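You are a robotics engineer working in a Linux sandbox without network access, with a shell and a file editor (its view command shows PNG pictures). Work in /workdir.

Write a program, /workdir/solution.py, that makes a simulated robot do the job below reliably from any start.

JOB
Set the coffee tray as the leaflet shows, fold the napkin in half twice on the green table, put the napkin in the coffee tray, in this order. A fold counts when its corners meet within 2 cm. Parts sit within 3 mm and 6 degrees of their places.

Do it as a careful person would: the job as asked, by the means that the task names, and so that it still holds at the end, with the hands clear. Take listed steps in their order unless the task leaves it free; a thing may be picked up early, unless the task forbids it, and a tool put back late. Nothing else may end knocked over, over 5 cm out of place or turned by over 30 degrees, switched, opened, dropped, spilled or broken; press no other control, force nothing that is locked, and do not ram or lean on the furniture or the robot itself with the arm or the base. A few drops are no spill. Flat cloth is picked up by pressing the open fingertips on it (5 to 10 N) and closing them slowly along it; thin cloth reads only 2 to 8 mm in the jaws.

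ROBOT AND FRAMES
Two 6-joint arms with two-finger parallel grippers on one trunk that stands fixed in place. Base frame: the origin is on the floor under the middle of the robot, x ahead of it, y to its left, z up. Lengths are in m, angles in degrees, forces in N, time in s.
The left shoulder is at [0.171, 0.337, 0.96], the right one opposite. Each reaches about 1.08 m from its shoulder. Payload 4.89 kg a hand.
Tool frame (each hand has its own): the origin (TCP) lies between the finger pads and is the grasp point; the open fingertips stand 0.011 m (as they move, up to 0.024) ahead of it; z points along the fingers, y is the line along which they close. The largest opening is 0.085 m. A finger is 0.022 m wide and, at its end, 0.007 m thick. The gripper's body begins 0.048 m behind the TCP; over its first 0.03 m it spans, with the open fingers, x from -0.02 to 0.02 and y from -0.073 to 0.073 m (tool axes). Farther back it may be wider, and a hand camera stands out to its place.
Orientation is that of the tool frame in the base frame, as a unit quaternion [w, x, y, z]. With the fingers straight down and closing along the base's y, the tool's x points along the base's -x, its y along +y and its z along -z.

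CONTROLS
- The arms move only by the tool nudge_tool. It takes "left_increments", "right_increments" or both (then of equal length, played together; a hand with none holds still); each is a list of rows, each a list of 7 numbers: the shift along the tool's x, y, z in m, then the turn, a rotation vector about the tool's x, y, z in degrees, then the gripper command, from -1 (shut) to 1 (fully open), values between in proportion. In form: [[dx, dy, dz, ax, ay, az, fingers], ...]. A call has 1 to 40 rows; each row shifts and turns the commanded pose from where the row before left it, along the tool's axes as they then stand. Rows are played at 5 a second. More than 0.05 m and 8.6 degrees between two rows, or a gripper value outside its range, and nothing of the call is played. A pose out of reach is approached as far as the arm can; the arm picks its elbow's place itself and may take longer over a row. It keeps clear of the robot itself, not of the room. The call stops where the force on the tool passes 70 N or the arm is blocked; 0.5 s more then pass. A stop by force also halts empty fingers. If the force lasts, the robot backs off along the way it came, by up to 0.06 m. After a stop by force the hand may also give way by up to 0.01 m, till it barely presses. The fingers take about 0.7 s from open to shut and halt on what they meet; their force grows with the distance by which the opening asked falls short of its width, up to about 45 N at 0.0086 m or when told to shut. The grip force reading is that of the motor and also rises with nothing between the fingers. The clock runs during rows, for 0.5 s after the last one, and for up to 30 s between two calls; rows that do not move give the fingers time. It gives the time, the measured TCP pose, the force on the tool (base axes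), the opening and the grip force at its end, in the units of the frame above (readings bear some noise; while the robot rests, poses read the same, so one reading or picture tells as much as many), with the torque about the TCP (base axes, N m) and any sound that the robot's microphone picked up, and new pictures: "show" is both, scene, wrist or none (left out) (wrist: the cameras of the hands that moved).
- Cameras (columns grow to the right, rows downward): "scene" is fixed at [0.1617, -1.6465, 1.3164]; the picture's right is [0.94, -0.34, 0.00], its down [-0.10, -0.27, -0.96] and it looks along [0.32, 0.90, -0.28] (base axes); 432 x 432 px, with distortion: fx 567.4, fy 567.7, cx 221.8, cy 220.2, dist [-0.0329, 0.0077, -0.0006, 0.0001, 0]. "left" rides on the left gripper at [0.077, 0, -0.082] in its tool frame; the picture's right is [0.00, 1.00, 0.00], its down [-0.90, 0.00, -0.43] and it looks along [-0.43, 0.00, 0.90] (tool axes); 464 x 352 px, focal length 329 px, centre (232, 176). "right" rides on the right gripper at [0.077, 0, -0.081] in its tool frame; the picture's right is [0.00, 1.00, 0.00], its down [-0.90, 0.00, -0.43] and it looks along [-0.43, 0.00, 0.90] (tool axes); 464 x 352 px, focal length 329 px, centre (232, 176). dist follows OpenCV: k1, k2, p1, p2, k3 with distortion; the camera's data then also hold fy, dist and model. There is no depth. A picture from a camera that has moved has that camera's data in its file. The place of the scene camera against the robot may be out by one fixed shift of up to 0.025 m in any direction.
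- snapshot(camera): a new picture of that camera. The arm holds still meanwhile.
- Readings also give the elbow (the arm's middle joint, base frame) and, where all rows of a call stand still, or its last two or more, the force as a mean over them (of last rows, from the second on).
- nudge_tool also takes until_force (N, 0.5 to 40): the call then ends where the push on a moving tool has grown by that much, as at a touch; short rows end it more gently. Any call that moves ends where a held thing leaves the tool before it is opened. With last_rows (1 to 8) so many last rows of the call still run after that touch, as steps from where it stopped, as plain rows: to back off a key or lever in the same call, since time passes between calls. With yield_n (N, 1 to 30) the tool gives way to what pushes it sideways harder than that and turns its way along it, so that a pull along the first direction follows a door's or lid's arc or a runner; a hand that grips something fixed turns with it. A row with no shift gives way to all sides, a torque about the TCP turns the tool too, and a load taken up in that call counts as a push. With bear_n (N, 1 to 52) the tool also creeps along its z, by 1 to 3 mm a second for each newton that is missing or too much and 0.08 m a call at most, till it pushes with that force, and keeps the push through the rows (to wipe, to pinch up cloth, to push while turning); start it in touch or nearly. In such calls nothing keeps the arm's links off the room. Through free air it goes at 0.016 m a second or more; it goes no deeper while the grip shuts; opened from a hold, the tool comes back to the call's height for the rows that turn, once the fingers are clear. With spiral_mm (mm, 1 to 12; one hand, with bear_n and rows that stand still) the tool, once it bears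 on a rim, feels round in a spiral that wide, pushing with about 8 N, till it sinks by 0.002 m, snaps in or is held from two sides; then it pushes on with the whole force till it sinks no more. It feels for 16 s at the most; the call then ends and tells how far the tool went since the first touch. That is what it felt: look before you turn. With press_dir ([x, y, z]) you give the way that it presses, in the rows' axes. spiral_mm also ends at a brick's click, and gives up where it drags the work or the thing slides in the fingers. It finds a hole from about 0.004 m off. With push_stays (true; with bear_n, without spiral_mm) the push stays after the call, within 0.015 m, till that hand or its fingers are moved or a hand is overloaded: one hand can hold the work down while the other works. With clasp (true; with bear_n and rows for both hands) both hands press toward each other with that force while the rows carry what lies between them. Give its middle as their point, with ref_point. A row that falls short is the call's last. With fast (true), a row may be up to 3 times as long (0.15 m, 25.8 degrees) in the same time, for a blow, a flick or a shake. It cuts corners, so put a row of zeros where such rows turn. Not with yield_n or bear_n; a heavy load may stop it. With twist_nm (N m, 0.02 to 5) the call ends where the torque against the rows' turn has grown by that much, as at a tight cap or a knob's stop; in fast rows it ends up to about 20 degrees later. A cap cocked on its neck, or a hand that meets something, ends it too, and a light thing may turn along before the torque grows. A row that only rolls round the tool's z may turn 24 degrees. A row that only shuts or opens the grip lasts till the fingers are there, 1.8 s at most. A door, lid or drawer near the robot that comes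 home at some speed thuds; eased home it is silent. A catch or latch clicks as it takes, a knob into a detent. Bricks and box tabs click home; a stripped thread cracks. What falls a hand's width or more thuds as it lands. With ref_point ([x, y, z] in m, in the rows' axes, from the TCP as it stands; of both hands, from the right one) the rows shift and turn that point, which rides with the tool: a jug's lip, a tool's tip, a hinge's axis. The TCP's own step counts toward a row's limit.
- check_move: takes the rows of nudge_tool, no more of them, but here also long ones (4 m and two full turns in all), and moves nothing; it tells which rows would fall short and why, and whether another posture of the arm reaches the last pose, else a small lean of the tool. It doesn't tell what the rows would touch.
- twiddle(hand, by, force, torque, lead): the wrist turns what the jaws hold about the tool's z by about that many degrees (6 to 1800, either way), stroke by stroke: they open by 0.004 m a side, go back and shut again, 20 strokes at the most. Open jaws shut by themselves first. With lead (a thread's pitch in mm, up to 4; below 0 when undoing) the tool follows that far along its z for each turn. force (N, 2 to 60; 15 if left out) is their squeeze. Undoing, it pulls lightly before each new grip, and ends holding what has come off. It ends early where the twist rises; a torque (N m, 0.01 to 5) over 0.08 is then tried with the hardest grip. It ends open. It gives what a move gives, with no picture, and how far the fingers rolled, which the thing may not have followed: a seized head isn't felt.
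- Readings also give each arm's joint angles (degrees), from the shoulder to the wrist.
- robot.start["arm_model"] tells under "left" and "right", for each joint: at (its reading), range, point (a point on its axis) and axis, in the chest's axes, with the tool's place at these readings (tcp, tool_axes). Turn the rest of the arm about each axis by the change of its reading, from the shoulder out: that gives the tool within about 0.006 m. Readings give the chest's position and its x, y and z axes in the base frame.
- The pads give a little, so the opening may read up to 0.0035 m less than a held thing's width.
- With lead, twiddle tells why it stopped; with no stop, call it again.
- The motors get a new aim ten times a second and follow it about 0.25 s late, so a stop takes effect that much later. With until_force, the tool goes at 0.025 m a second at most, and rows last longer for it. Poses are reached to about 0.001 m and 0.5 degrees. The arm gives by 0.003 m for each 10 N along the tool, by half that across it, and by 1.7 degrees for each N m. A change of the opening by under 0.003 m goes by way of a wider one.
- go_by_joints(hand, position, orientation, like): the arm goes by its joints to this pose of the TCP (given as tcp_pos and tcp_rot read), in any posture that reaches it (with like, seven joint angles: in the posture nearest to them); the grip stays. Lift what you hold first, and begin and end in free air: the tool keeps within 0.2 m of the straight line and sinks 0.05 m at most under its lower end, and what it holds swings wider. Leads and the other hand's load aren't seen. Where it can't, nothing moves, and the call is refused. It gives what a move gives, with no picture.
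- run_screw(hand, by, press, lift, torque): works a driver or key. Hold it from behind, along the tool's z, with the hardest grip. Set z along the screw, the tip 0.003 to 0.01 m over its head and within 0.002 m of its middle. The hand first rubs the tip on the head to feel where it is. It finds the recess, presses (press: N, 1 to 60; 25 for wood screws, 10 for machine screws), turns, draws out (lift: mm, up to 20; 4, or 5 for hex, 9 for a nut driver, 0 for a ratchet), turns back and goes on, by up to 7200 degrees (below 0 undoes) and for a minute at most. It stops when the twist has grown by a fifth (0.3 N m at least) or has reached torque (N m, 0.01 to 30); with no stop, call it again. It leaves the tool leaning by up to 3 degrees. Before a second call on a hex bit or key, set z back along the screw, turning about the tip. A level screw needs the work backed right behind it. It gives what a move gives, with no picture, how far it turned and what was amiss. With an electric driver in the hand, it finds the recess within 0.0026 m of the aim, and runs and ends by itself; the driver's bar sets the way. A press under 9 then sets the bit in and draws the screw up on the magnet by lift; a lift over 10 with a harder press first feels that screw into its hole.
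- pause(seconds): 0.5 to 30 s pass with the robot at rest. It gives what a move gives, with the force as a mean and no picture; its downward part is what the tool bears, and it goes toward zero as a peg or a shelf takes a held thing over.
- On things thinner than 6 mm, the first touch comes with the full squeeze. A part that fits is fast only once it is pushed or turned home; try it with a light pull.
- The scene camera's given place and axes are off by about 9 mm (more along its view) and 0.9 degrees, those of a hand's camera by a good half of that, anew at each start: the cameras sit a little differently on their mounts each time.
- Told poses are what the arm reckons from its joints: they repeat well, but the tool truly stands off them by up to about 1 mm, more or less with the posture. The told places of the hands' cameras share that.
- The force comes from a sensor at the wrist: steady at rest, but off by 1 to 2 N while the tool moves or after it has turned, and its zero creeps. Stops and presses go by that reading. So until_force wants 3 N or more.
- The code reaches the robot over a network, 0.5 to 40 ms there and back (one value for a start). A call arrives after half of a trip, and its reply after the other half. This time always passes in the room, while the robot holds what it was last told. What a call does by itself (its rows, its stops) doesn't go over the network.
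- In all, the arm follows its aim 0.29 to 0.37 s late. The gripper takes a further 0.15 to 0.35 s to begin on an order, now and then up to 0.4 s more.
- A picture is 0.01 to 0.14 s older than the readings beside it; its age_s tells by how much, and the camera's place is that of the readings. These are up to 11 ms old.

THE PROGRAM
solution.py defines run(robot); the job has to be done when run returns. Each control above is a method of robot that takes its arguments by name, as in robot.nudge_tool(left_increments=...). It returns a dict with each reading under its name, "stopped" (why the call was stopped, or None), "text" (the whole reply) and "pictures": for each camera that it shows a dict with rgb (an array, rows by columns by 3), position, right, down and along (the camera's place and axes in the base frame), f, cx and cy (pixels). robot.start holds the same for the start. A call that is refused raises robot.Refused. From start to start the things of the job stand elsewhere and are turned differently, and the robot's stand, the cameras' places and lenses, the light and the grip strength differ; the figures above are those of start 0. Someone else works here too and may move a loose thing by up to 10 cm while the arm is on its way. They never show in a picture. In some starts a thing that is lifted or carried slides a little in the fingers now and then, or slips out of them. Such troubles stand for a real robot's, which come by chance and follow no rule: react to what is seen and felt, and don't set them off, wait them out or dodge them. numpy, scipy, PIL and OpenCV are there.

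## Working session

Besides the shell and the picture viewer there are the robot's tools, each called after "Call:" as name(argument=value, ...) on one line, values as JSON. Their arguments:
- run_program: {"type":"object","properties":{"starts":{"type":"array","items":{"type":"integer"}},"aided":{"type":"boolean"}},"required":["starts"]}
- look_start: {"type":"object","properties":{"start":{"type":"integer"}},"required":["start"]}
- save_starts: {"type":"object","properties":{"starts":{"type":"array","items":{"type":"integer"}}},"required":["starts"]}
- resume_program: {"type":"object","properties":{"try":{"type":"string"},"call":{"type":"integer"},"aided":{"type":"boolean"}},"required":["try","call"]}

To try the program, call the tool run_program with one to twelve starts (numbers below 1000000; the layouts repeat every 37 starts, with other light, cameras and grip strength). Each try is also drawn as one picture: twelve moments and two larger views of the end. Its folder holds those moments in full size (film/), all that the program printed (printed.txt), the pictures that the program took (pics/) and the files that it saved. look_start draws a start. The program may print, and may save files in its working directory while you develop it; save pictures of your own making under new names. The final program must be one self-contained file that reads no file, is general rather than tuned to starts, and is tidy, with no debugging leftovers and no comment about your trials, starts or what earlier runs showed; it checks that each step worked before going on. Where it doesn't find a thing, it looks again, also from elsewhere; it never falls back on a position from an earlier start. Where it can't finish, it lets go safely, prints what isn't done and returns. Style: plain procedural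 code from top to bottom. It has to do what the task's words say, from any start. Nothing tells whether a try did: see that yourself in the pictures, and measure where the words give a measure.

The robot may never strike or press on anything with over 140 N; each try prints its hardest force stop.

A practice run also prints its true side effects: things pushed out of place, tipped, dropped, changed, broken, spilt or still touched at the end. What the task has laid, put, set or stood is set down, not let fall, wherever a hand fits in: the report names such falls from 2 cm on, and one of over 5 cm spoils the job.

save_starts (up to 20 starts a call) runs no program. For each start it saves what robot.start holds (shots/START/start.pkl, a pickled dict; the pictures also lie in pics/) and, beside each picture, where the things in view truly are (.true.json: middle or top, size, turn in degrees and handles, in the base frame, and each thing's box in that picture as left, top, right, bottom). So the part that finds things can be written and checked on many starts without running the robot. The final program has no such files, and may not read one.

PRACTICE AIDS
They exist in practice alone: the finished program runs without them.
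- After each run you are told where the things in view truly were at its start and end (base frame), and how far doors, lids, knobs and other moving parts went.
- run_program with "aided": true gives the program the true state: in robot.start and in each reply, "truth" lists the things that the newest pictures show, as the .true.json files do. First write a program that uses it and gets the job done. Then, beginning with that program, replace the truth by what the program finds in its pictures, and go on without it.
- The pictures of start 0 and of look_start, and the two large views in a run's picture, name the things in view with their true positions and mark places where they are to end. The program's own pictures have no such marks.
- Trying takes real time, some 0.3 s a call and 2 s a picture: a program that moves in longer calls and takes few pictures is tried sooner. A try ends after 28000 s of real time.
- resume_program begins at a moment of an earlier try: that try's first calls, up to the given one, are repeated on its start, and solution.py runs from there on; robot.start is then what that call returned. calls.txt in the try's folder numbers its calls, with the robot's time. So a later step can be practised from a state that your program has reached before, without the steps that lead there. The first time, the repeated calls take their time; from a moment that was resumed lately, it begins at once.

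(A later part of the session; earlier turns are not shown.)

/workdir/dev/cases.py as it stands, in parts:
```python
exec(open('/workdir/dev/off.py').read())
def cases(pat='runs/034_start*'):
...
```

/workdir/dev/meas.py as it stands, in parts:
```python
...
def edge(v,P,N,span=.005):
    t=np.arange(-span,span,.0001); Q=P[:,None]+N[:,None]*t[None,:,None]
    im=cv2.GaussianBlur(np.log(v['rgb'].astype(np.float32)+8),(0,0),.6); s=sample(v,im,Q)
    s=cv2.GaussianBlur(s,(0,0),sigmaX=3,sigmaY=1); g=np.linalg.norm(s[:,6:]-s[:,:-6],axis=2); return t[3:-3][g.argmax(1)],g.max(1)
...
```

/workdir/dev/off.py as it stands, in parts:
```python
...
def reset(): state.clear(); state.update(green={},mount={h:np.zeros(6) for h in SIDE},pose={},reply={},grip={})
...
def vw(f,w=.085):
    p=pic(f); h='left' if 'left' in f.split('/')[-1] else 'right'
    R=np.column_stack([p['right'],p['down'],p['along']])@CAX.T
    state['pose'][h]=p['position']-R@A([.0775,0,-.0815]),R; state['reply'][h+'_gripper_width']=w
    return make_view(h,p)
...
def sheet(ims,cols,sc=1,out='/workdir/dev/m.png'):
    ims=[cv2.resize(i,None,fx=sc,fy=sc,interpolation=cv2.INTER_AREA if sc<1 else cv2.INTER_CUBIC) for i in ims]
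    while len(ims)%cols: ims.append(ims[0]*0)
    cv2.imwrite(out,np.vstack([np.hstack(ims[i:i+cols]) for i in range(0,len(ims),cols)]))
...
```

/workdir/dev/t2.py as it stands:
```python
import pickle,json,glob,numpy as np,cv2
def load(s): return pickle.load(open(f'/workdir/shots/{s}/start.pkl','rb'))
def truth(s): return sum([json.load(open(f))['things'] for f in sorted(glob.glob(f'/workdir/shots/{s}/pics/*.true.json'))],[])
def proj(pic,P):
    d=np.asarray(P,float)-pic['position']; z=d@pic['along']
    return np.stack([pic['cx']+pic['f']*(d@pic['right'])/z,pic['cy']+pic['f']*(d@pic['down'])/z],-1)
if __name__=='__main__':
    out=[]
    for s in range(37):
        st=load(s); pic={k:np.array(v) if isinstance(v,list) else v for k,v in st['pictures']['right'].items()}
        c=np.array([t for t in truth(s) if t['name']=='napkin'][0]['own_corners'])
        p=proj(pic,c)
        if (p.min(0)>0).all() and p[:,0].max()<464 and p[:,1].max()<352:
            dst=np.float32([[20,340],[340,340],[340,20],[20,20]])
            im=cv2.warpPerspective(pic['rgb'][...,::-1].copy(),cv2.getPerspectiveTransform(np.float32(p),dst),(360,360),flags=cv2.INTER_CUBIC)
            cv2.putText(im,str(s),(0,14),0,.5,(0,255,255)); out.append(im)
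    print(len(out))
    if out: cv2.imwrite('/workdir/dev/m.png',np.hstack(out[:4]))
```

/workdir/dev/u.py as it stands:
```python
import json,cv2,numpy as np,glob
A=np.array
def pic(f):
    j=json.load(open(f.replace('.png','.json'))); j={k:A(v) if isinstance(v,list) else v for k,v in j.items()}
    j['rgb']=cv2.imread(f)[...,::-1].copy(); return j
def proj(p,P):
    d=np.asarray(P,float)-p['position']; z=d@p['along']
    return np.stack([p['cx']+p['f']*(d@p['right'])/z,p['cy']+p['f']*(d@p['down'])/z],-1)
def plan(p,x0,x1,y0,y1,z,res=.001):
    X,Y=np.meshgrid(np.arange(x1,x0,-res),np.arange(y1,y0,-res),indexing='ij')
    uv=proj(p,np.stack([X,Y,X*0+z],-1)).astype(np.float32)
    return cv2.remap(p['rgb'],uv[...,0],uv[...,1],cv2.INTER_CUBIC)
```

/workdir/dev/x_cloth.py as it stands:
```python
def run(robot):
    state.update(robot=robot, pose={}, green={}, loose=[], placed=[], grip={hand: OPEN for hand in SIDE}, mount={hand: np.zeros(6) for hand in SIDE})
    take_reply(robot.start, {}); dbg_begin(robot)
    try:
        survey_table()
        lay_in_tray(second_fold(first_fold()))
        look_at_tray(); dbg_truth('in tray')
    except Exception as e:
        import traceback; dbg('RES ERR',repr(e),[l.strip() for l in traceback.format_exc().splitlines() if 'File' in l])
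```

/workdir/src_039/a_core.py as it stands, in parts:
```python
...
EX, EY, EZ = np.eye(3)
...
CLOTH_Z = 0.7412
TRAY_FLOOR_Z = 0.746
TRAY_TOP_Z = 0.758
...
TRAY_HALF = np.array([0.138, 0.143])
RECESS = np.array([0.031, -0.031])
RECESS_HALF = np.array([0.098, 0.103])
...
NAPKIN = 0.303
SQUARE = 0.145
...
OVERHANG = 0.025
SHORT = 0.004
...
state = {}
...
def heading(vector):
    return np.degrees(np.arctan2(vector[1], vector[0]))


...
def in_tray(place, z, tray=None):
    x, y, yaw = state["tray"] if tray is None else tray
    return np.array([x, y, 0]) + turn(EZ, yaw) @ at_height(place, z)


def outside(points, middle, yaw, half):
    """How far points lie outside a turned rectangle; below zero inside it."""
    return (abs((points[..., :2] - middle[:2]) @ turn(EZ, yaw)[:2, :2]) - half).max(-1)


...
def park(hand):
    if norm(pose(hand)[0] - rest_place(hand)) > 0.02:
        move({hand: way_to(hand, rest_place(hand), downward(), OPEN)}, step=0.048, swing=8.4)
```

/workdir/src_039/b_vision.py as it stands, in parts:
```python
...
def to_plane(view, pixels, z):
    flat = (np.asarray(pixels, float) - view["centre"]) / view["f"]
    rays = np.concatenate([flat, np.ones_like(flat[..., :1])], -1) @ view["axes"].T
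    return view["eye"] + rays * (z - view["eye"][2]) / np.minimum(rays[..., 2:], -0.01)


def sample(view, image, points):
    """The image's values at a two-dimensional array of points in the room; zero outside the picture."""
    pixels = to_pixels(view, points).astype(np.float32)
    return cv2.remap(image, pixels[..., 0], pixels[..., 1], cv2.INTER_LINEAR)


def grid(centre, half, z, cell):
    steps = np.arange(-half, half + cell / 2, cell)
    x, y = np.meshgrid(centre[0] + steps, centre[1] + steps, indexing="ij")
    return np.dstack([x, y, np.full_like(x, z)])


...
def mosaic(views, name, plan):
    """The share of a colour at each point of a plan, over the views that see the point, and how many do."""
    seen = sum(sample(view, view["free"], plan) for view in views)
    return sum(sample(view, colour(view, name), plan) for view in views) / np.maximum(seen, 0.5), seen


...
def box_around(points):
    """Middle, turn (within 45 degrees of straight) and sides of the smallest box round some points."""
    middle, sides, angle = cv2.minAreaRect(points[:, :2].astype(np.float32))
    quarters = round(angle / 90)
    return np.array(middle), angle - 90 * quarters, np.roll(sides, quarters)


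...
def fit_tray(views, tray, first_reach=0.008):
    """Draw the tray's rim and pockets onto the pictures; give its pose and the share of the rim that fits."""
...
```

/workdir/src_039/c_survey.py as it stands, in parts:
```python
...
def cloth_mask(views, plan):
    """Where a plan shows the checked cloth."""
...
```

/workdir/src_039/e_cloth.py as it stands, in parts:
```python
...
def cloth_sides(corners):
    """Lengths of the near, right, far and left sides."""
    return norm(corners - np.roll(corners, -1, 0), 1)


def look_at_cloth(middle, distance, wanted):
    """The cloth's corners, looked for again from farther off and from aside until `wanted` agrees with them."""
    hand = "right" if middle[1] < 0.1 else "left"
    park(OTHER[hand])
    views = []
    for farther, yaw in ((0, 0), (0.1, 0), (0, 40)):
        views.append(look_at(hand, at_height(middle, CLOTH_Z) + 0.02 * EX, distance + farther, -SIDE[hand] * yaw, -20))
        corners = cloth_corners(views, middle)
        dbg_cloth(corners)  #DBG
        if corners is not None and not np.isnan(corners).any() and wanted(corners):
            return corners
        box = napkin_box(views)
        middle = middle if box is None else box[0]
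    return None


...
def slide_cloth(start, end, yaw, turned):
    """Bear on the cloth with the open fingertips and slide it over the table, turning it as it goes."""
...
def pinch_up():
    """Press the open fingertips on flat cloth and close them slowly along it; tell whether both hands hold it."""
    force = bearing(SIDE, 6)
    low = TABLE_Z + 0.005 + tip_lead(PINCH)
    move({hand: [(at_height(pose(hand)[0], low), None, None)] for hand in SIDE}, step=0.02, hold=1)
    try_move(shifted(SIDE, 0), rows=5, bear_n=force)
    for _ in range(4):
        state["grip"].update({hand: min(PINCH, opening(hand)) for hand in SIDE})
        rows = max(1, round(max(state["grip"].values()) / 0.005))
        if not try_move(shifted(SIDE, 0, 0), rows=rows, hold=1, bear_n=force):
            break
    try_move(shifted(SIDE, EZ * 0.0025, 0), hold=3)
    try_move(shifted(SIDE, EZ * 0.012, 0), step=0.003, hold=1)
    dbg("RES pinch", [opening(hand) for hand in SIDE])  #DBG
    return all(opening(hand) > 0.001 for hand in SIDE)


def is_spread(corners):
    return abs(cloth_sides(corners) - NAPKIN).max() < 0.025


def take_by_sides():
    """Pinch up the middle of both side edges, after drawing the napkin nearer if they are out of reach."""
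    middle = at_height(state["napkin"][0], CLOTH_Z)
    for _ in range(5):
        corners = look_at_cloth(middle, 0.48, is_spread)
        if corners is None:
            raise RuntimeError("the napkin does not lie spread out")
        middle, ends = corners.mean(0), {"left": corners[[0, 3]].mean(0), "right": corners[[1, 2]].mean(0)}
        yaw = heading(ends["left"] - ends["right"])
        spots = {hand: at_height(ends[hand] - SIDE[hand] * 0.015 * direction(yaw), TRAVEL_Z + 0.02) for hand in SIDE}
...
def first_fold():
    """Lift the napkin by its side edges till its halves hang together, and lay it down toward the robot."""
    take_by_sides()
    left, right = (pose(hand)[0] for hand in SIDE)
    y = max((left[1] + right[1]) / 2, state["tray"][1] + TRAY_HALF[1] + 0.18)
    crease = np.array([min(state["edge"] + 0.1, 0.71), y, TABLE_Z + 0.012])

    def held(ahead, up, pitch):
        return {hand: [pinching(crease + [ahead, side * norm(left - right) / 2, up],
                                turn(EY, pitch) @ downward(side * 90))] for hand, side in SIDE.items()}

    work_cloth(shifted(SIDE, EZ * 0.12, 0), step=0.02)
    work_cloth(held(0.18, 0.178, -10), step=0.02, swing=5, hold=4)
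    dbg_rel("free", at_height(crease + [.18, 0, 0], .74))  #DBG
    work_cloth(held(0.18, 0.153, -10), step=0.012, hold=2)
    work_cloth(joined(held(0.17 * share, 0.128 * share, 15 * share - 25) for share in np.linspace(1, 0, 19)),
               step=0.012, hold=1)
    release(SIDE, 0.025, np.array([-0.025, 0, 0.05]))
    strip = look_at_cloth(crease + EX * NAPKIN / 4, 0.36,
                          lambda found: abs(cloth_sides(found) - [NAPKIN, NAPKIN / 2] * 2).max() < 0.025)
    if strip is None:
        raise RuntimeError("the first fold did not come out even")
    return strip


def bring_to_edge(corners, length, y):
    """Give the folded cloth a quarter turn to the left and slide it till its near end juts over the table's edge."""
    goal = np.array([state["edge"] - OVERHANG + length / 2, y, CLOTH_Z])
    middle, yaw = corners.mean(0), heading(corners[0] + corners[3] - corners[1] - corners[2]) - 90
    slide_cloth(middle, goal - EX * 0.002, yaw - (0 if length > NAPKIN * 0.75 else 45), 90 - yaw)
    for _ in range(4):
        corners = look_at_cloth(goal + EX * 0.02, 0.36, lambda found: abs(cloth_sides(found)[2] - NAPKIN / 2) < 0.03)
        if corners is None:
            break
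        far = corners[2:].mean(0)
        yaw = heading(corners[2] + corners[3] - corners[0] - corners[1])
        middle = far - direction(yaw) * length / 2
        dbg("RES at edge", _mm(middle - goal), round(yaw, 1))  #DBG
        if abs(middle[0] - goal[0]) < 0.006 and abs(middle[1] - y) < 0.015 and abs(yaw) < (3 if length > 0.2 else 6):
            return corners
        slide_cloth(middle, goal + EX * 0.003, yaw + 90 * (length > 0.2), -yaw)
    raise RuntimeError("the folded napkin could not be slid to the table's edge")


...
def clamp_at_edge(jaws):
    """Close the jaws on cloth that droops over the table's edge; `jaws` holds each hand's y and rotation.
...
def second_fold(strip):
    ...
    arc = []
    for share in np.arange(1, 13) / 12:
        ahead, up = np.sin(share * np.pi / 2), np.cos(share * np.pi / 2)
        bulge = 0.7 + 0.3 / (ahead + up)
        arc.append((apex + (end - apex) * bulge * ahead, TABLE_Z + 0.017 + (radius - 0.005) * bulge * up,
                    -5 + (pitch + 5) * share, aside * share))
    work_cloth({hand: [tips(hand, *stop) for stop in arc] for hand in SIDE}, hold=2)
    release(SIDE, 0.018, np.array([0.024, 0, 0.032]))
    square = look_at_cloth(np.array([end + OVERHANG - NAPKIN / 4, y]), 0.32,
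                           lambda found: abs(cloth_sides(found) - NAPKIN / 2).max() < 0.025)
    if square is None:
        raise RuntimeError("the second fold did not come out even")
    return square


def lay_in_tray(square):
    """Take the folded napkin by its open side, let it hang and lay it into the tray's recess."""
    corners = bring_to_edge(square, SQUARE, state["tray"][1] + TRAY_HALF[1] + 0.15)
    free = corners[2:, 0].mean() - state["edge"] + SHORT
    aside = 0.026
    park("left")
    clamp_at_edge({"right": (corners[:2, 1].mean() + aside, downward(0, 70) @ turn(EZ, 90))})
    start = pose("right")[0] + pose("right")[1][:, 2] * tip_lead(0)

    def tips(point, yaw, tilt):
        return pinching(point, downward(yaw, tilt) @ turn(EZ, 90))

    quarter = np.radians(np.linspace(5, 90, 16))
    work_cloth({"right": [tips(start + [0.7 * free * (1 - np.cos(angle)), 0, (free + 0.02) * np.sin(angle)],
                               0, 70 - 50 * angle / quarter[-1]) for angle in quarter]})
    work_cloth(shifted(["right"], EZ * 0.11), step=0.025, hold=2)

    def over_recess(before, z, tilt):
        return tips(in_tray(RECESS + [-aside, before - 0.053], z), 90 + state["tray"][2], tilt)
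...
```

View /workdir/runs/039_start126/pics/343_right.png

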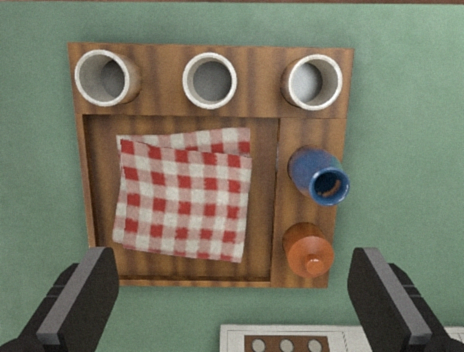

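View /workdir/runs/039_start144/pics/315_right.png

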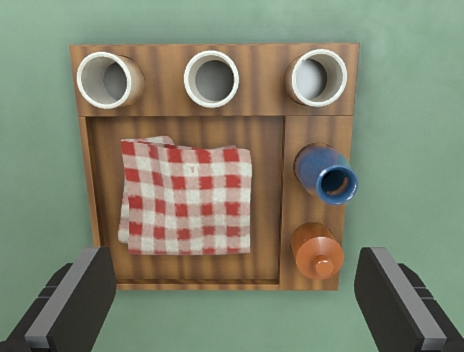

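```bash
cd /workdir && cat dev/off.py dev/build.py && ls runs/039_start126 runs/039_start126/pics | head -30 && cat runs/039_start126/pics/343_right.json && grep -n "def look_at_tray" -A22 src/*.py
```

```text
# offline use of the sources
import sys,glob,json,pickle; sys.path.insert(0,'/workdir/dev')
exec(''.join(open(f).read() for f in sorted(glob.glob('/workdir/src/*.py'))))
from u import pic
from t2 import truth,load
A=np.array
np.set_printoptions(precision=4,suppress=True,linewidth=200)
VERB=[False]
def dbg(*a):
    if VERB[0]: print(*a)
def dbg_call(*a): pass
def dbg_picture(*a): pass
def reset(): state.clear(); state.update(green={},mount={h:np.zeros(6) for h in SIDE},pose={},reply={},grip={})
reset()
CAX=A([[0,1,0],[-.9037,0,-.4282],[-.4282,0,.9037]]).T
def vw(f,w=.085):
    p=pic(f); h='left' if 'left' in f.split('/')[-1] else 'right'
    R=np.column_stack([p['right'],p['down'],p['along']])@CAX.T
    state['pose'][h]=p['position']-R@A([.0775,0,-.0815]),R; state['reply'][h+'_gripper_width']=w
    return make_view(h,p)
KIND={'coffee beaker':'beaker','sugar pot':'sugar pot','sugar pot lid':'lid','milk carafe':'carafe'}
def draw(v,P,im,c=(0,255,255),k=1):
    for q in to_pixels(v,P).reshape(-1,2): cv2.circle(im,tuple(((q+.5)*k*8-4).astype(int).tolist()),4,c,-1,cv2.LINE_AA,3)
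def runviews(run):
    V=pickle.load(open(run+'/views.pkl','rb')); fs=[f for f in sorted(glob.glob(run+'/pics/*.png'),key=lambda f:int(f.split('/')[-1].split('_')[0])) if '/000_' not in f and 'scene' not in f]
    assert len(fs)==len(V),(len(fs),len(V))
    for (n,d),f in zip(V.items(),fs): d['file']=f
    return V
def rv(d,mount=None):
    h=d['hand']; state['pose'][h]=d['pose']; state['reply'][h+'_gripper_width']=d['width']; state['mount'][h]=d['mount'] if mount is None else mount; state.update(d['state'])
    return make_view(h,pic(d['file']))
def sheet(ims,cols,sc=1,out='/workdir/dev/m.png'):
    ims=[cv2.resize(i,None,fx=sc,fy=sc,interpolation=cv2.INTER_AREA if sc<1 else cv2.INTER_CUBIC) for i in ims]
    while len(ims)%cols: ims.append(ims[0]*0)
    cv2.imwrite(out,np.vstack([np.hstack(ims[i:i+cols]) for i in range(0,len(ims),cols)]))
def bgr(v,t=None):
    im=np.uint8(v['rgb'][...,::-1]).copy()
    if t is not None: cv2.putText(im,str(t),(3,18),0,.65,(0,255,255),2)
    return im
import sys,glob,re
# build.py [dbg] [extra files]: writes solution.py
dbg='dbg' in sys.argv[1:]
src=''.join(open(f).read() for f in sorted(glob.glob('/workdir/src/*.py')))
if dbg:
    src+=open('/workdir/dev/dbg.py').read()
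    for f in sys.argv[2:]: src+='\n'+open(f).read()
else: src=''.join(l for l in src.splitlines(True) if '#DBG' not in l)
open('/workdir/solution.py','w').write(src); compile(src,'solution.py','exec'); print(len(src.splitlines()),'lines')
runs/039_start126:
calls.txt
film
film.png
pics
printed.txt
solution.py

runs/039_start126/pics:
000_left.json
000_left.png
000_right.json
000_right.png
000_scene.json
000_scene.png
003_right.json
003_right.png
006_right.json
006_right.png
008_right.json
008_right.png
010_right.json
010_right.png
013_right.json
013_right.png
015_right.json
015_right.png
017_right.json
017_right.png
020_right.json
{"position": [0.6565, -0.2995, 1.105], "right": [-0.0043, 1.0, 0.0045], "down": [0.9623, 0.0029, 0.2717], "along": [0.2717, 0.0055, -0.9623], "f": 329.4, "cx": 232.0, "cy": 176.0, "age_s": 0.094}src/d_parts.py:223:def look_at_tray():
src/d_parts.py-224-    """Look at the tray, which shifts easily, and note where it stands."""
src/d_parts.py-225-    view = look_at("right", in_tray((0, 0.02), TRAY_TOP_Z), 0.36)
src/d_parts.py-226-    tray, fit = fit_tray([view], state["tray"])
src/d_parts.py-227-    if fit < 0.83:
src/d_parts.py-228-        views = [view, look_at("right", in_tray((0, 0), TRAY_TOP_Z), 0.52, tilt=-5)]
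src/d_parts.py-229-        tray = find_tray(views)
src/d_parts.py-230-        if tray is None:
src/d_parts.py-231-            raise RuntimeError("the tray was not found again")
src/d_parts.py-232-        tray = fit_tray(views, tray, 0.02)[0]
src/d_parts.py-233-    dbg("tray", tray, fit)  #DBG
src/d_parts.py-234-    state["tray"] = tray
src/d_parts.py-235-    return view
src/d_parts.py-236-
src/d_parts.py-237-
src/d_parts.py-238-def press_home(part, foot):
src/d_parts.py-239-    """Press a part into its place with the fingertips; give by how much it still stands too high."""
src/d_parts.py-240-    kind, width = part["kind"], PARTS[part["kind"]]["press"]
src/d_parts.py-241-    rotation = downward(*plan_place(part, TILTS["right"], 0)[1:])
src/d_parts.py-242-    position = tips_at(foot + EZ * PARTS[kind]["height"], rotation, width)
src/d_parts.py-243-    move({"right": way_to("right", position + EZ * 0.022, rotation, width)}, hold=1)
src/d_parts.py-244-    try_move({"right": [(position - EZ * 0.006, None, None)]}, step=0.003, until_force=12)
src/d_parts.py-245-    high = pose("right")[0][2] - position[2]
```

```bash
cd /workdir && cat > dev/t40.py <<'E'
exec(open('/workdir/dev/off.py').read())
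ims=[]
for run in sorted(glob.glob('runs/03[79]_start*')+glob.glob('runs/04[3-9]_start*')):
    reset()
    fs=sorted(glob.glob(run+'/pics/*_right.png'),key=lambda f:int(f.split('/')[-1].split('_')[0]))
    v=vw(fs[-1])
    c=to_plane(v,v['centre'],TRAY_TOP_Z)
    tr=np.array([c[0],c[1]-.02,0]); tr=fit_tray([v],tr,0.02)[0]; state['tray']=tr
    plan = grid(in_tray(RECESS, 0), 0.16, TRAY_TOP_Z, 0.002)
    cloth = plan[cv2.morphologyEx(mosaic([v], "red", plan)[0], cv2.MORPH_OPEN, np.ones((3, 3), np.uint8)) > 0.5]
    plan = grid(in_tray(RECESS, 0), 0.13, TRAY_FLOOR_Z+.005, 0.001)
    m=cloth_mask([v],plan)
    print(run,(box_around(cloth)[2]*1000).round(),(box_around(plan[m])[2]*1000).round(),m.sum(),round(outside(plan[m], in_tray(RECESS, 0), tr[2], RECESS_HALF).max()*1000))
    im=np.uint8(sample(v,v['rgb'],plan))[...,::-1].copy()
    cv2.drawContours(im,cv2.findContours(m.astype(np.uint8),0,1)[0],-1,(0,255,255),1)
    cv2.putText(im,run[-3:],(3,18),0,.6,(0,255,0),2); ims.append(im)
sheet(ims,6)
E
python dev/t40.py
```

```text
runs/037_start101 [130. 128.] [169. 160.] 22518 -8
runs/037_start102 [132. 128.] [166. 165.] 22803 -8
runs/037_start103 [142. 138.] [168. 156.] 24365 -7
runs/037_start104 [133. 138.] [159. 152.] 22440 -14
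runs/037_start105 [122. 125.] [146. 161.] 20186 -5
runs/037_start106 [134. 128.] [166. 151.] 21952 -4
runs/039_start111 [135. 143.] [166. 155.] 23047 -9
runs/039_start116 [138. 130.] [161. 156.] 23421 -14
runs/039_start124 [132. 128.] [162. 153.] 22293 -8
runs/039_start126 [115. 134.] [167. 156.] 22409 -8
runs/039_start129 [134. 133.] [162. 160.] 23011 -12
runs/039_start131 [135. 132.] [160. 156.] 22868 -10
runs/039_start134 [131. 136.] [159. 151.] 21912 -5
runs/039_start137 [134. 138.] [163. 159.] 22596 -4
runs/039_start144 [127. 124.] [148. 156.] 19978 -15
runs/039_start145 [131. 138.] [169. 160.] 22899 -7
runs/039_start146 [131. 129.] [159. 152.] 22572 -14
runs/039_start147 [134. 128.] [173. 165.] 23391 -9
```

View /workdir/dev/m.png

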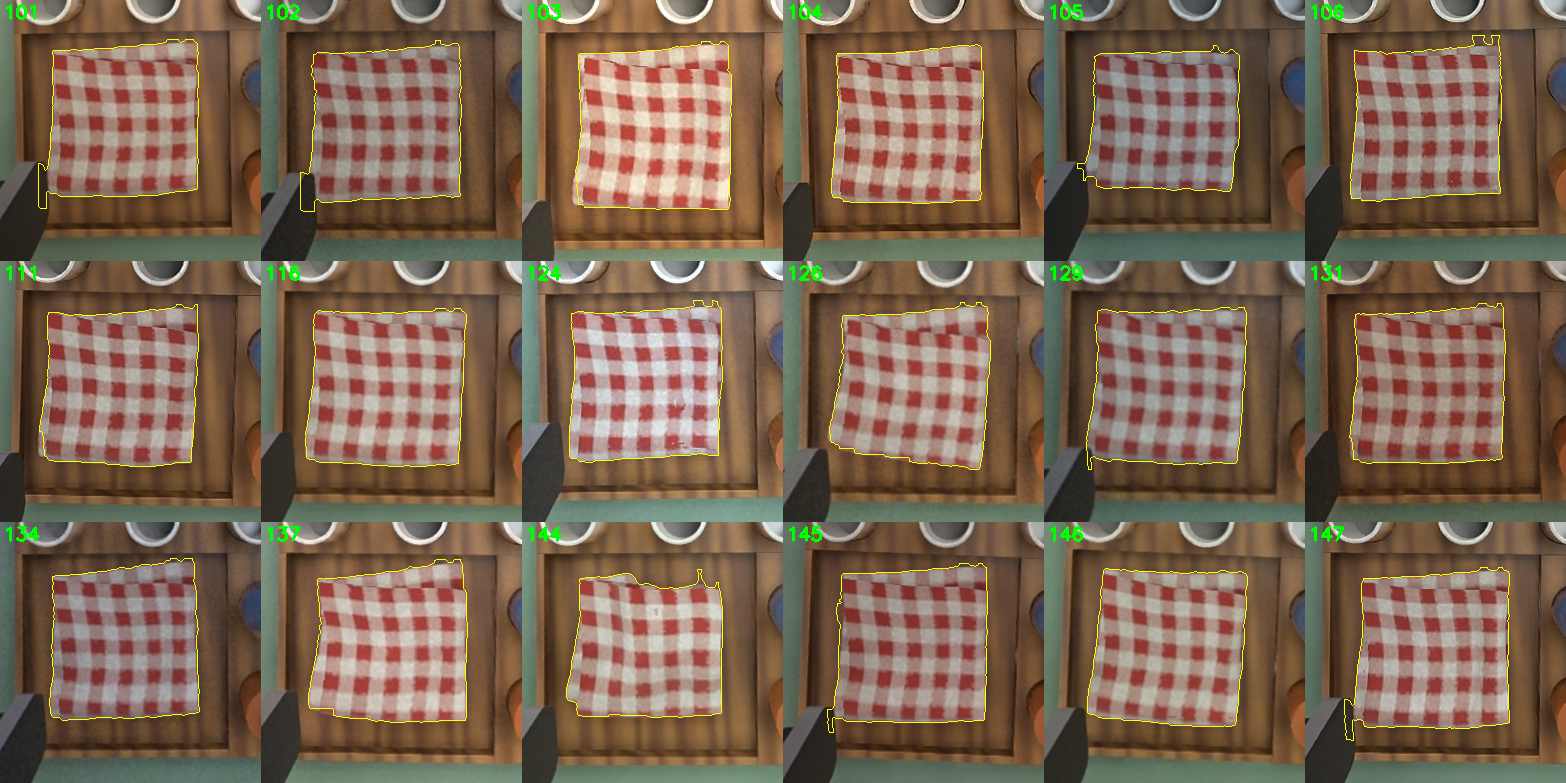

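```bash
cd /workdir && python - <<'E'
p='src/e_cloth.py'; s=open(p).read()
old=s[s.index('def bring_to_edge'):s.index('    for _ in range(4):\n        corners = look_at_cloth(goal + EX * 0.02')]
new='''def quarter_turn(corners, goal):
    """Give the folded cloth a quarter turn to the left while sliding its middle to a goal."""
    yaw = heading(corners[0] + corners[3] - corners[1] - corners[2]) - 90
    slide_cloth(corners.mean(0), goal, yaw - 45 * is_square(corners), 90 - yaw)


def bring_to_edge(corners, length, y):
    """Turn the folded cloth to the left and slide it till its near end juts over the table's edge."""
    goal = np.array([state["edge"] - OVERHANG + length / 2, y, CLOTH_Z])
    quarter_turn(corners, goal - EX * 0.002)
'''
s=s.replace(old,new)
s=s.replace('''def is_spread(corners):
    return abs(cloth_sides(corners) - NAPKIN).max() < 0.025


''','')
s=s.replace('''def look_at_cloth(middle''','''def is_spread(corners):
    return abs(cloth_sides(corners) - NAPKIN).max() < 0.025


def is_strip(corners):
    return abs(cloth_sides(corners) - [NAPKIN, NAPKIN / 2] * 2).max() < 0.025


def is_square(corners):
    return abs(cloth_sides(corners) - NAPKIN / 2).max() < 0.025


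def look_at_cloth(middle''')
s=s.replace('''    strip = look_at_cloth(crease + EX * NAPKIN / 4, 0.36,
                          lambda found: abs(cloth_sides(found) - [NAPKIN, NAPKIN / 2] * 2).max() < 0.025)
''','''    strip = look_at_cloth(crease + EX * NAPKIN / 4, 0.36, is_strip)
''')
s=s.replace('''    square = look_at_cloth(np.array([end + OVERHANG - NAPKIN / 4, y]), 0.32,
                           lambda found: abs(cloth_sides(found) - NAPKIN / 2).max() < 0.025)
''','''    square = look_at_cloth(np.array([end + OVERHANG - NAPKIN / 4, y]), 0.32, is_square)
''')
old=s[s.index('def lay_in_tray'):s.index('    park("left")\n    clamp_at_edge({"right"')]
new='''def lay_in_tray(square):
    """Turn the folded napkin's loose ends to the robot, take it by them, let it hang and lay it into the recess."""
    halfway = square.mean(0) - EX * 0.03
    quarter_turn(square, halfway)
    square = look_at_cloth(halfway, 0.32, is_square)
    if square is None:
        raise RuntimeError("the folded napkin did not turn evenly")
    corners = bring_to_edge(square, SQUARE, state["tray"][1] + TRAY_HALF[1] + 0.15)
    free = corners[2:, 0].mean() - state["edge"] + SHORT
    aside = -0.028
'''
s=s.replace(old,new)
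open(p,'w').write(s)
E
python dev/build.py dbg dev/x_cloth.py
```

```text
1582 lines
```

Call:
run_program(starts=[2,5,8,15,22,33], aided=true)

```text
start 2: the program ran to its end; ended at 230 s after 111 calls; force stops 0; side effects: none; picture: runs/043_start2/film.png
truly, at the start (base frame, m): coffee beaker middle [0.773, 0.38, 0.768], turned 50.0 degrees; coffee beaker middle [0.731, 0.297, 0.768], turned 147.0 degrees; coffee beaker middle [0.885, 0.443, 0.768], turned -74.0 degrees; sugar pot middle [0.983, 0.382, 0.763], turned -176.0 degrees; sugar pot lid middle [0.85, 0.247, 0.755], turned 75.0 degrees; milk carafe middle [0.776, 0.462, 0.783], turned -116.0 degrees; napkin middle [0.806, 0.041, 0.74], its own corners [[0.644, 0.192, 0.741], [0.655, -0.11, 0.741], [0.958, -0.105, 0.741], [0.947, 0.198, 0.741]], 100% lying open; green table top [0.985, 0.03, 0.74], turned -90.0 degrees; coffee tray top [0.841, -0.311, 0.746], turned -90.0 degrees; coffee tray middle [0.81, -0.28, 0.749], turned -90.0 degrees
truly, at the end (base frame, m): coffee beaker middle [0.773, 0.38, 0.768], turned 50.0 degrees; coffee beaker middle [0.731, 0.297, 0.768], turned 147.0 degrees; coffee beaker middle [0.885, 0.443, 0.768], turned -74.0 degrees; sugar pot middle [0.983, 0.382, 0.763], turned -176.0 degrees; sugar pot lid middle [0.85, 0.247, 0.755], turned 75.0 degrees; milk carafe middle [0.776, 0.462, 0.783], turned -116.0 degrees; napkin middle [0.853, -0.32, 0.752], its own corners [[0.919, -0.391, 0.749], [0.912, -0.392, 0.747], [0.913, -0.395, 0.748], [0.912, -0.395, 0.749]], 25% lying open; green table top [0.985, 0.03, 0.74], turned -90.0 degrees; coffee tray top [0.841, -0.311, 0.746], turned -90.0 degrees; coffee tray middle [0.81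, -0.28, 0.749], turned -90.0 degrees

start 5: the program ran to its end; ended at 224 s after 109 calls; force stops 0; side effects: none; picture: runs/043_start5/film.png
truly, at the start (base frame, m): coffee beaker middle [0.716, 0.305, 0.768], turned 140.0 degrees; coffee beaker middle [0.683, 0.422, 0.768], turned 45.0 degrees; coffee beaker middle [0.925, 0.299, 0.768], turned -42.0 degrees; sugar pot middle [0.803, 0.244, 0.763], turned 65.0 degrees; sugar pot lid middle [0.844, 0.389, 0.755], turned -82.0 degrees; milk carafe middle [0.691, 0.541, 0.783], turned 127.0 degrees; napkin middle [0.805, 0.057, 0.74], its own corners [[0.657, 0.222, 0.741], [0.641, -0.08, 0.741], [0.944, -0.101, 0.741], [0.959, 0.201, 0.741]], 100% lying open; green table top [0.935, 0.03, 0.74], turned -90.0 degrees; coffee tray top [0.791, -0.311, 0.746], turned -90.0 degrees; coffee tray middle [0.76, -0.28, 0.749], turned -90.0 degrees
truly, at the end (base frame, m): coffee beaker middle [0.716, 0.305, 0.768], turned 140.0 degrees; coffee beaker middle [0.683, 0.422, 0.768], turned 45.0 degrees; coffee beaker middle [0.925, 0.299, 0.768], turned -42.0 degrees; sugar pot middle [0.803, 0.244, 0.763], turned 65.0 degrees; sugar pot lid middle [0.844, 0.389, 0.755], turned -82.0 degrees; milk carafe middle [0.691, 0.541, 0.783], turned 127.0 degrees; napkin middle [0.795, -0.318, 0.75], its own corners [[0.869, -0.384, 0.749], [0.864, -0.387, 0.747], [0.865, -0.391, 0.748], [0.865, -0.386, 0.749]], 27% lying open; green table top [0.935, 0.03, 0.74], turned -90.0 degrees; coffee tray top [0.791, -0.311, 0.746], turned -90.0 degrees; coffee tray middle [0.76, -0.28, 0.749], turned -90.0 degrees

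start 8: the program ran to its end; ended at 224 s after 111 calls; force stops 0; side effects: none; picture: runs/043_start8/film.png
truly, at the start (base frame, m): coffee beaker middle [0.812, 0.334, 0.768], turned -34.0 degrees; coffee beaker middle [0.683, 0.328, 0.768], turned -173.0 degrees; coffee beaker middle [0.693, 0.544, 0.768], turned -128.0 degrees; sugar pot middle [0.693, 0.249, 0.763], turned -133.0 degrees; sugar pot lid middle [0.818, 0.474, 0.755], turned -40.0 degrees; milk carafe middle [0.743, 0.424, 0.783], turned -176.0 degrees; napkin middle [0.827, 0.038, 0.74], its own corners [[0.671, 0.195, 0.741], [0.67, -0.107, 0.741], [0.974, -0.113, 0.741], [0.974, 0.189, 0.741]], 100% lying open; green table top [0.985, 0.03, 0.74], turned -90.0 degrees; coffee tray top [0.841, -0.311, 0.746], turned -90.0 degrees; coffee tray middle [0.81, -0.28, 0.749], turned -90.0 degrees
truly, at the end (base frame, m): napkin middle [0.849, -0.315, 0.749], its own corners [[0.921, -0.384, 0.749], [0.916, -0.385, 0.747], [0.917, -0.39, 0.748], [0.919, -0.386, 0.748]], 28% lying open; green table top [0.985, 0.03, 0.74], turned -90.0 degrees; coffee tray top [0.841, -0.311, 0.746], turned -90.0 degrees; coffee tray middle [0.81, -0.28, 0.749], turned -90.0 degrees

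start 15: the program ran to its end; ended at 235 s after 113 calls; force stops 0; side effects: none; picture: runs/043_start15/film.png
truly, at the start (base frame, m): coffee beaker middle [0.759, 0.24, 0.768], turned -17.0 degrees; coffee beaker middle [0.628, 0.317, 0.768], turned 89.0 degrees; coffee beaker middle [0.709, 0.477, 0.768], turned -53.0 degrees; sugar pot middle [1.004, 0.287, 0.763], turned 30.0 degrees; sugar pot lid middle [0.64, 0.219, 0.755], turned -126.0 degrees; milk carafe middle [0.743, 0.387, 0.783], turned -102.0 degrees; napkin middle [0.765, 0.018, 0.74], its own corners [[0.607, 0.173, 0.741], [0.61, -0.129, 0.741], [0.914, -0.131, 0.741], [0.91, 0.171, 0.741]], 100% lying open; green table top [0.935, -0.02, 0.74], turned -90.0 degrees; coffee tray middle [0.76, -0.33, 0.749], turned -90.0 degrees
truly, at the end (base frame, m): coffee beaker middle [0.759, 0.24, 0.768], turned -17.0 degrees; coffee beaker middle [0.628, 0.317, 0.768], turned 89.0 degrees; coffee beaker middle [0.709, 0.477, 0.768], turned -53.0 degrees; sugar pot middle [1.004, 0.287, 0.763], turned 30.0 degrees; sugar pot lid middle [0.64, 0.219, 0.755], turned -126.0 degrees; milk carafe middle [0.743, 0.387, 0.783], turned -102.0 degrees; napkin middle [0.795, -0.366, 0.749], its own corners [[0.865, -0.435, 0.748], [0.869, -0.435, 0.747], [0.868, -0.436, 0.747], [0.859, -0.438, 0.748]], 27% lying open; green table top [0.935, -0.02, 0.74], turned -90.0 degrees; coffee tray top [0.791, -0.361, 0.746], turned -90.0 degrees; coffee tray middle [0.76, -0.33, 0.749], turned -90.0 degrees; leaflet middle [1.059, -0.103, 0.873], turned -91.0 degrees

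start 22: the program ran to its end; ended at 230 s after 109 calls; force stops 0; side effects: none; picture: runs/043_start22/film.png
truly, at the start (base frame, m): coffee beaker middle [0.818, 0.241, 0.768], turned -110.0 degrees; coffee beaker middle [0.974, 0.391, 0.768], turned 144.0 degrees; coffee beaker middle [0.782, 0.48, 0.768], turned 55.0 degrees; sugar pot middle [0.676, 0.307, 0.763], turned 29.0 degrees; sugar pot lid middle [0.899, 0.313, 0.755], turned -98.0 degrees; milk carafe middle [0.772, 0.316, 0.783], turned -103.0 degrees; napkin middle [0.84, -0.005, 0.74], its own corners [[0.695, 0.163, 0.741], [0.673, -0.139, 0.741], [0.976, -0.166, 0.741], [0.997, 0.135, 0.741]], 100% lying open; green table top [0.935, -0.02, 0.74], turned -90.0 degrees; coffee tray top [0.791, -0.361, 0.746], turned -90.0 degrees; coffee tray middle [0.76, -0.33, 0.749], turned -90.0 degrees
truly, at the end (base frame, m): coffee beaker middle [0.818, 0.241, 0.768], turned -110.0 degrees; coffee beaker middle [0.974, 0.391, 0.768], turned 144.0 degrees; coffee beaker middle [0.782, 0.48, 0.768], turned 55.0 degrees; sugar pot middle [0.676, 0.307, 0.763], turned 29.0 degrees; sugar pot lid middle [0.899, 0.313, 0.755], turned -98.0 degrees; milk carafe middle [0.772, 0.316, 0.783], turned -103.0 degrees; napkin middle [0.8, -0.364, 0.754], its own corners [[0.87, -0.427, 0.749], [0.867, -0.432, 0.747], [0.869, -0.437, 0.748], [0.869, -0.428, 0.748]], 26% lying open; green table top [0.935, -0.02, 0.74], turned -90.0 degrees; coffee tray top [0.791, -0.361, 0.746], turned -90.0 degrees; coffee tray middle [0.76, -0.33, 0.749], turned -90.0 degrees

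start 33: the program ran to its end; ended at 223 s after 108 calls; force stops 0; side effects: none; picture: runs/043_start33/film.png
truly, at the start (base frame, m): coffee beaker middle [0.676, 0.286, 0.768], turned 74.0 degrees; coffee beaker middle [0.874, 0.332, 0.768], turned -41.0 degrees; coffee beaker middle [0.764, 0.352, 0.768], turned 71.0 degrees; sugar pot middle [0.699, 0.202, 0.763], turned -147.0 degrees; sugar pot lid middle [0.795, 0.464, 0.755], turned -139.0 degrees; milk carafe middle [0.844, 0.214, 0.783], turned 21.0 degrees; napkin middle [0.779, -0.012, 0.74], its own corners [[0.609, 0.131, 0.741], [0.636, -0.17, 0.741], [0.939, -0.149, 0.741], [0.912, 0.152, 0.741]], 100% lying open; green table top [0.935, -0.02, 0.74], turned -90.0 degrees; coffee tray top [0.791, -0.361, 0.746], turned -90.0 degrees; coffee tray middle [0.76, -0.33, 0.749], turned -90.0 degrees
truly, at the end (base frame, m): coffee beaker middle [0.676, 0.286, 0.768], turned 74.0 degrees; coffee beaker middle [0.874, 0.332, 0.768], turned -41.0 degrees; coffee beaker middle [0.764, 0.352, 0.768], turned 71.0 degrees; sugar pot middle [0.699, 0.202, 0.763], turned -147.0 degrees; milk carafe middle [0.844, 0.214, 0.783], turned 21.0 degrees; napkin middle [0.798, -0.364, 0.75], its own corners [[0.871, -0.431, 0.749], [0.867, -0.433, 0.747], [0.869, -0.438, 0.748], [0.87, -0.432, 0.748]], 28% lying open; green table top [0.935, -0.02, 0.74], turned -90.0 degrees; coffee tray top [0.791, -0.361, 0.746], turned -90.0 degrees; coffee tray middle [0.76, -0.33, 0.749], turned -90.0 degrees
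```

```bash
cd /workdir && sed -i "s#^for run in .*#for run in sorted(sum((glob.glob('runs/%s_start*'%a) for a in sys.argv[1:]),[])):#" dev/t40.py && python dev/t40.py 043 && for s in 2 22; do grep RES runs/043_start$s/log.txt | tail -12; done; grep -h ERR runs/043*/log.txt
```

```text
runs/043_start15 [124. 124.] [156. 151.] 21304 -19
runs/043_start2 [129. 130.] [151. 160.] 22209 -13
runs/043_start22 [123. 133.] [159. 157.] 21074 -13
runs/043_start33 [147. 129.] [177. 155.] 23312 -10
runs/043_start5 [126. 126.] [164. 154.] 22645 -16
runs/043_start8 [130. 132.] [164. 159.] 23980 -8
RES apex held 0.021 end 0.800019502903367 aside -0.000666465533887689 pitch 10
RES cloth #78 ([[61, 143], [74, -18], [220, -20], [214, 137]], [161, 145, 157, 153]) true ([[209, 138, 3], [205, 133, 1], [210, 133, 2], [211, 132, 2]], 7, 0.769)
RES bear [0.7687 0.0612 0.7556] [0.9, -0.4, 7.4]
RES cloth #85 ([[41, 132], [28, -21], [193, -21], [196, 126]], [154, 165, 148, 155]) true ([[38, 131, 3], [44, 127, 1], [43, 132, 2], [44, 132, 2]], 7, 0.767)
RES bear [0.741  0.0542 0.7559] [1.3, 0.1, 10.2]
RES cloth #93 ([[5, 85], [5, -66], [121, -73], [120, 83]], [152, 117, 156, 116]) true ([[-27, -69, -1], [-22, -62, -8], [-26, -63, -9], [-29, -62, -3]], 11, 0.766)
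RES at edge [0.7, -3.6, 0.0] -2.4
RES clamp [0.0032] [[4.2, 3.8, 4.9]]
RES hang #101 [[77, 76, 258], [69, 66, 251], [71, 68, 257], [72, 74, 261]] 15 1.007 
RES low #103 [[77, 76, 148], [69, 66, 142], [71, 68, 148], [72, 74, 152]] 14 0.898 
RES laid #105 [[77, -69, 24], [67, -73, 14], [72, -73, 23], [72, -71, 26]] 15 0.776 
RES in tray #111 [[77, -79, 3], [70, -80, 1], [71, -83, 2], [70, -83, 3]] 8 0.774 
RES apex held 0.021 end 0.7503340956719483 aside 0.0066627004899469655 pitch 15
RES cloth #76 ([[61, 102], [72, -54], [216, -68], [215, 87]], [157, 145, 155, 154]) true ([[207, 87, 3], [208, 83, 1], [212, 85, 2], [207, 84, 3]], 5, 0.785)
RES bear [0.7182 0.0174 0.7545] [0.1, -1.1, 4.9]
RES cloth #83 ([[47, 91], [29, -61], [184, -64], [200, 87]], [154, 155, 152, 153]) true ([[44, 84, 3], [49, 86, 1], [47, 90, 2], [47, 84, 3]], 7, 0.777)
RES bear [0.6925 0.0134 0.7542] [-0.5, -1.2, 5.2]
RES cloth #91 ([[5, 46], [5, -110], [129, -118], [119, 37]], [156, 125, 155, 115]) true ([[-17, -112, 3], [-19, -105, -4], [-23, -109, -4], [-18, -109, 2]], 10, 0.775)
RES at edge [3.9, 1.0, 0.0] -4.0
RES clamp [0.0031] [[2.4, -0.1, 1.2]]
RES hang #99 [[79, 77, 251], [73, 71, 249], [76, 68, 254], [77, 77, 251]] 10 1.006 
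RES low #101 [[79, 78, 145], [73, 71, 143], [76, 69, 148], [77, 77, 146]] 10 0.9 
RES laid #103 [[79, -64, 18], [73, -66, 16], [77, -71, 20], [77, -65, 18]] 8 0.78 
RES in tray #109 [[78, -66, 3], [75, -71, 1], [77, -76, 2], [77, -67, 2]] 10 0.782 
```

View /workdir/dev/m.png

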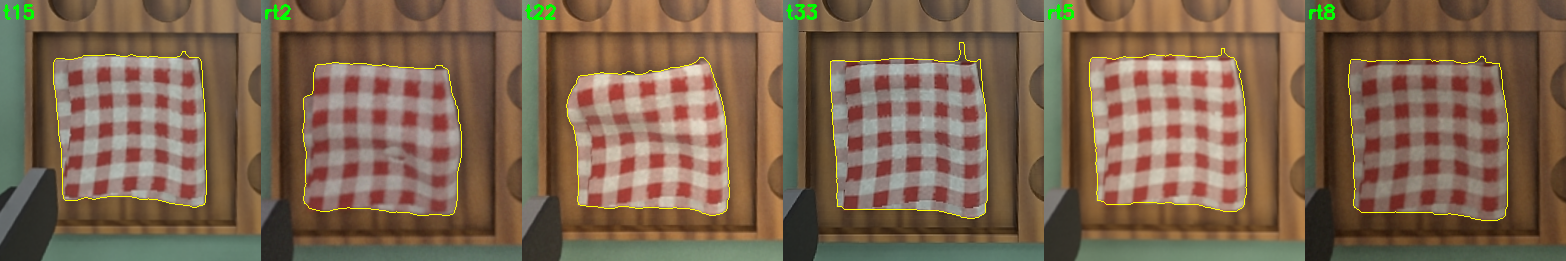

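```bash
cd /workdir && ls runs/043_start22/pics | tail -22 && python - <<'E'
import cv2,glob,numpy as np
rows=[]
for s in (2,22,33):
    fs=sorted(glob.glob(f'runs/043_start{s}/pics/*.png'),key=lambda f:int(f.split('/')[-1].split('_')[0]))
    r=[f for f in fs if 'scene' not in f][-4:]
    rows.append(np.hstack([cv2.imread(f) for f in r]))
cv2.imwrite('dev/m.png',np.vstack(rows))
E
```

```text
068_right.json
068_right.png
077_right.json
077_right.png
087_left.json
087_left.png
088_right.json
088_right.png
096_right.json
096_right.png
105_right.json
105_right.png
115_right.json
115_right.png
125_scene.json
125_scene.png
127_scene.json
127_scene.png
129_scene.json
129_scene.png
135_right.json
135_right.png
```

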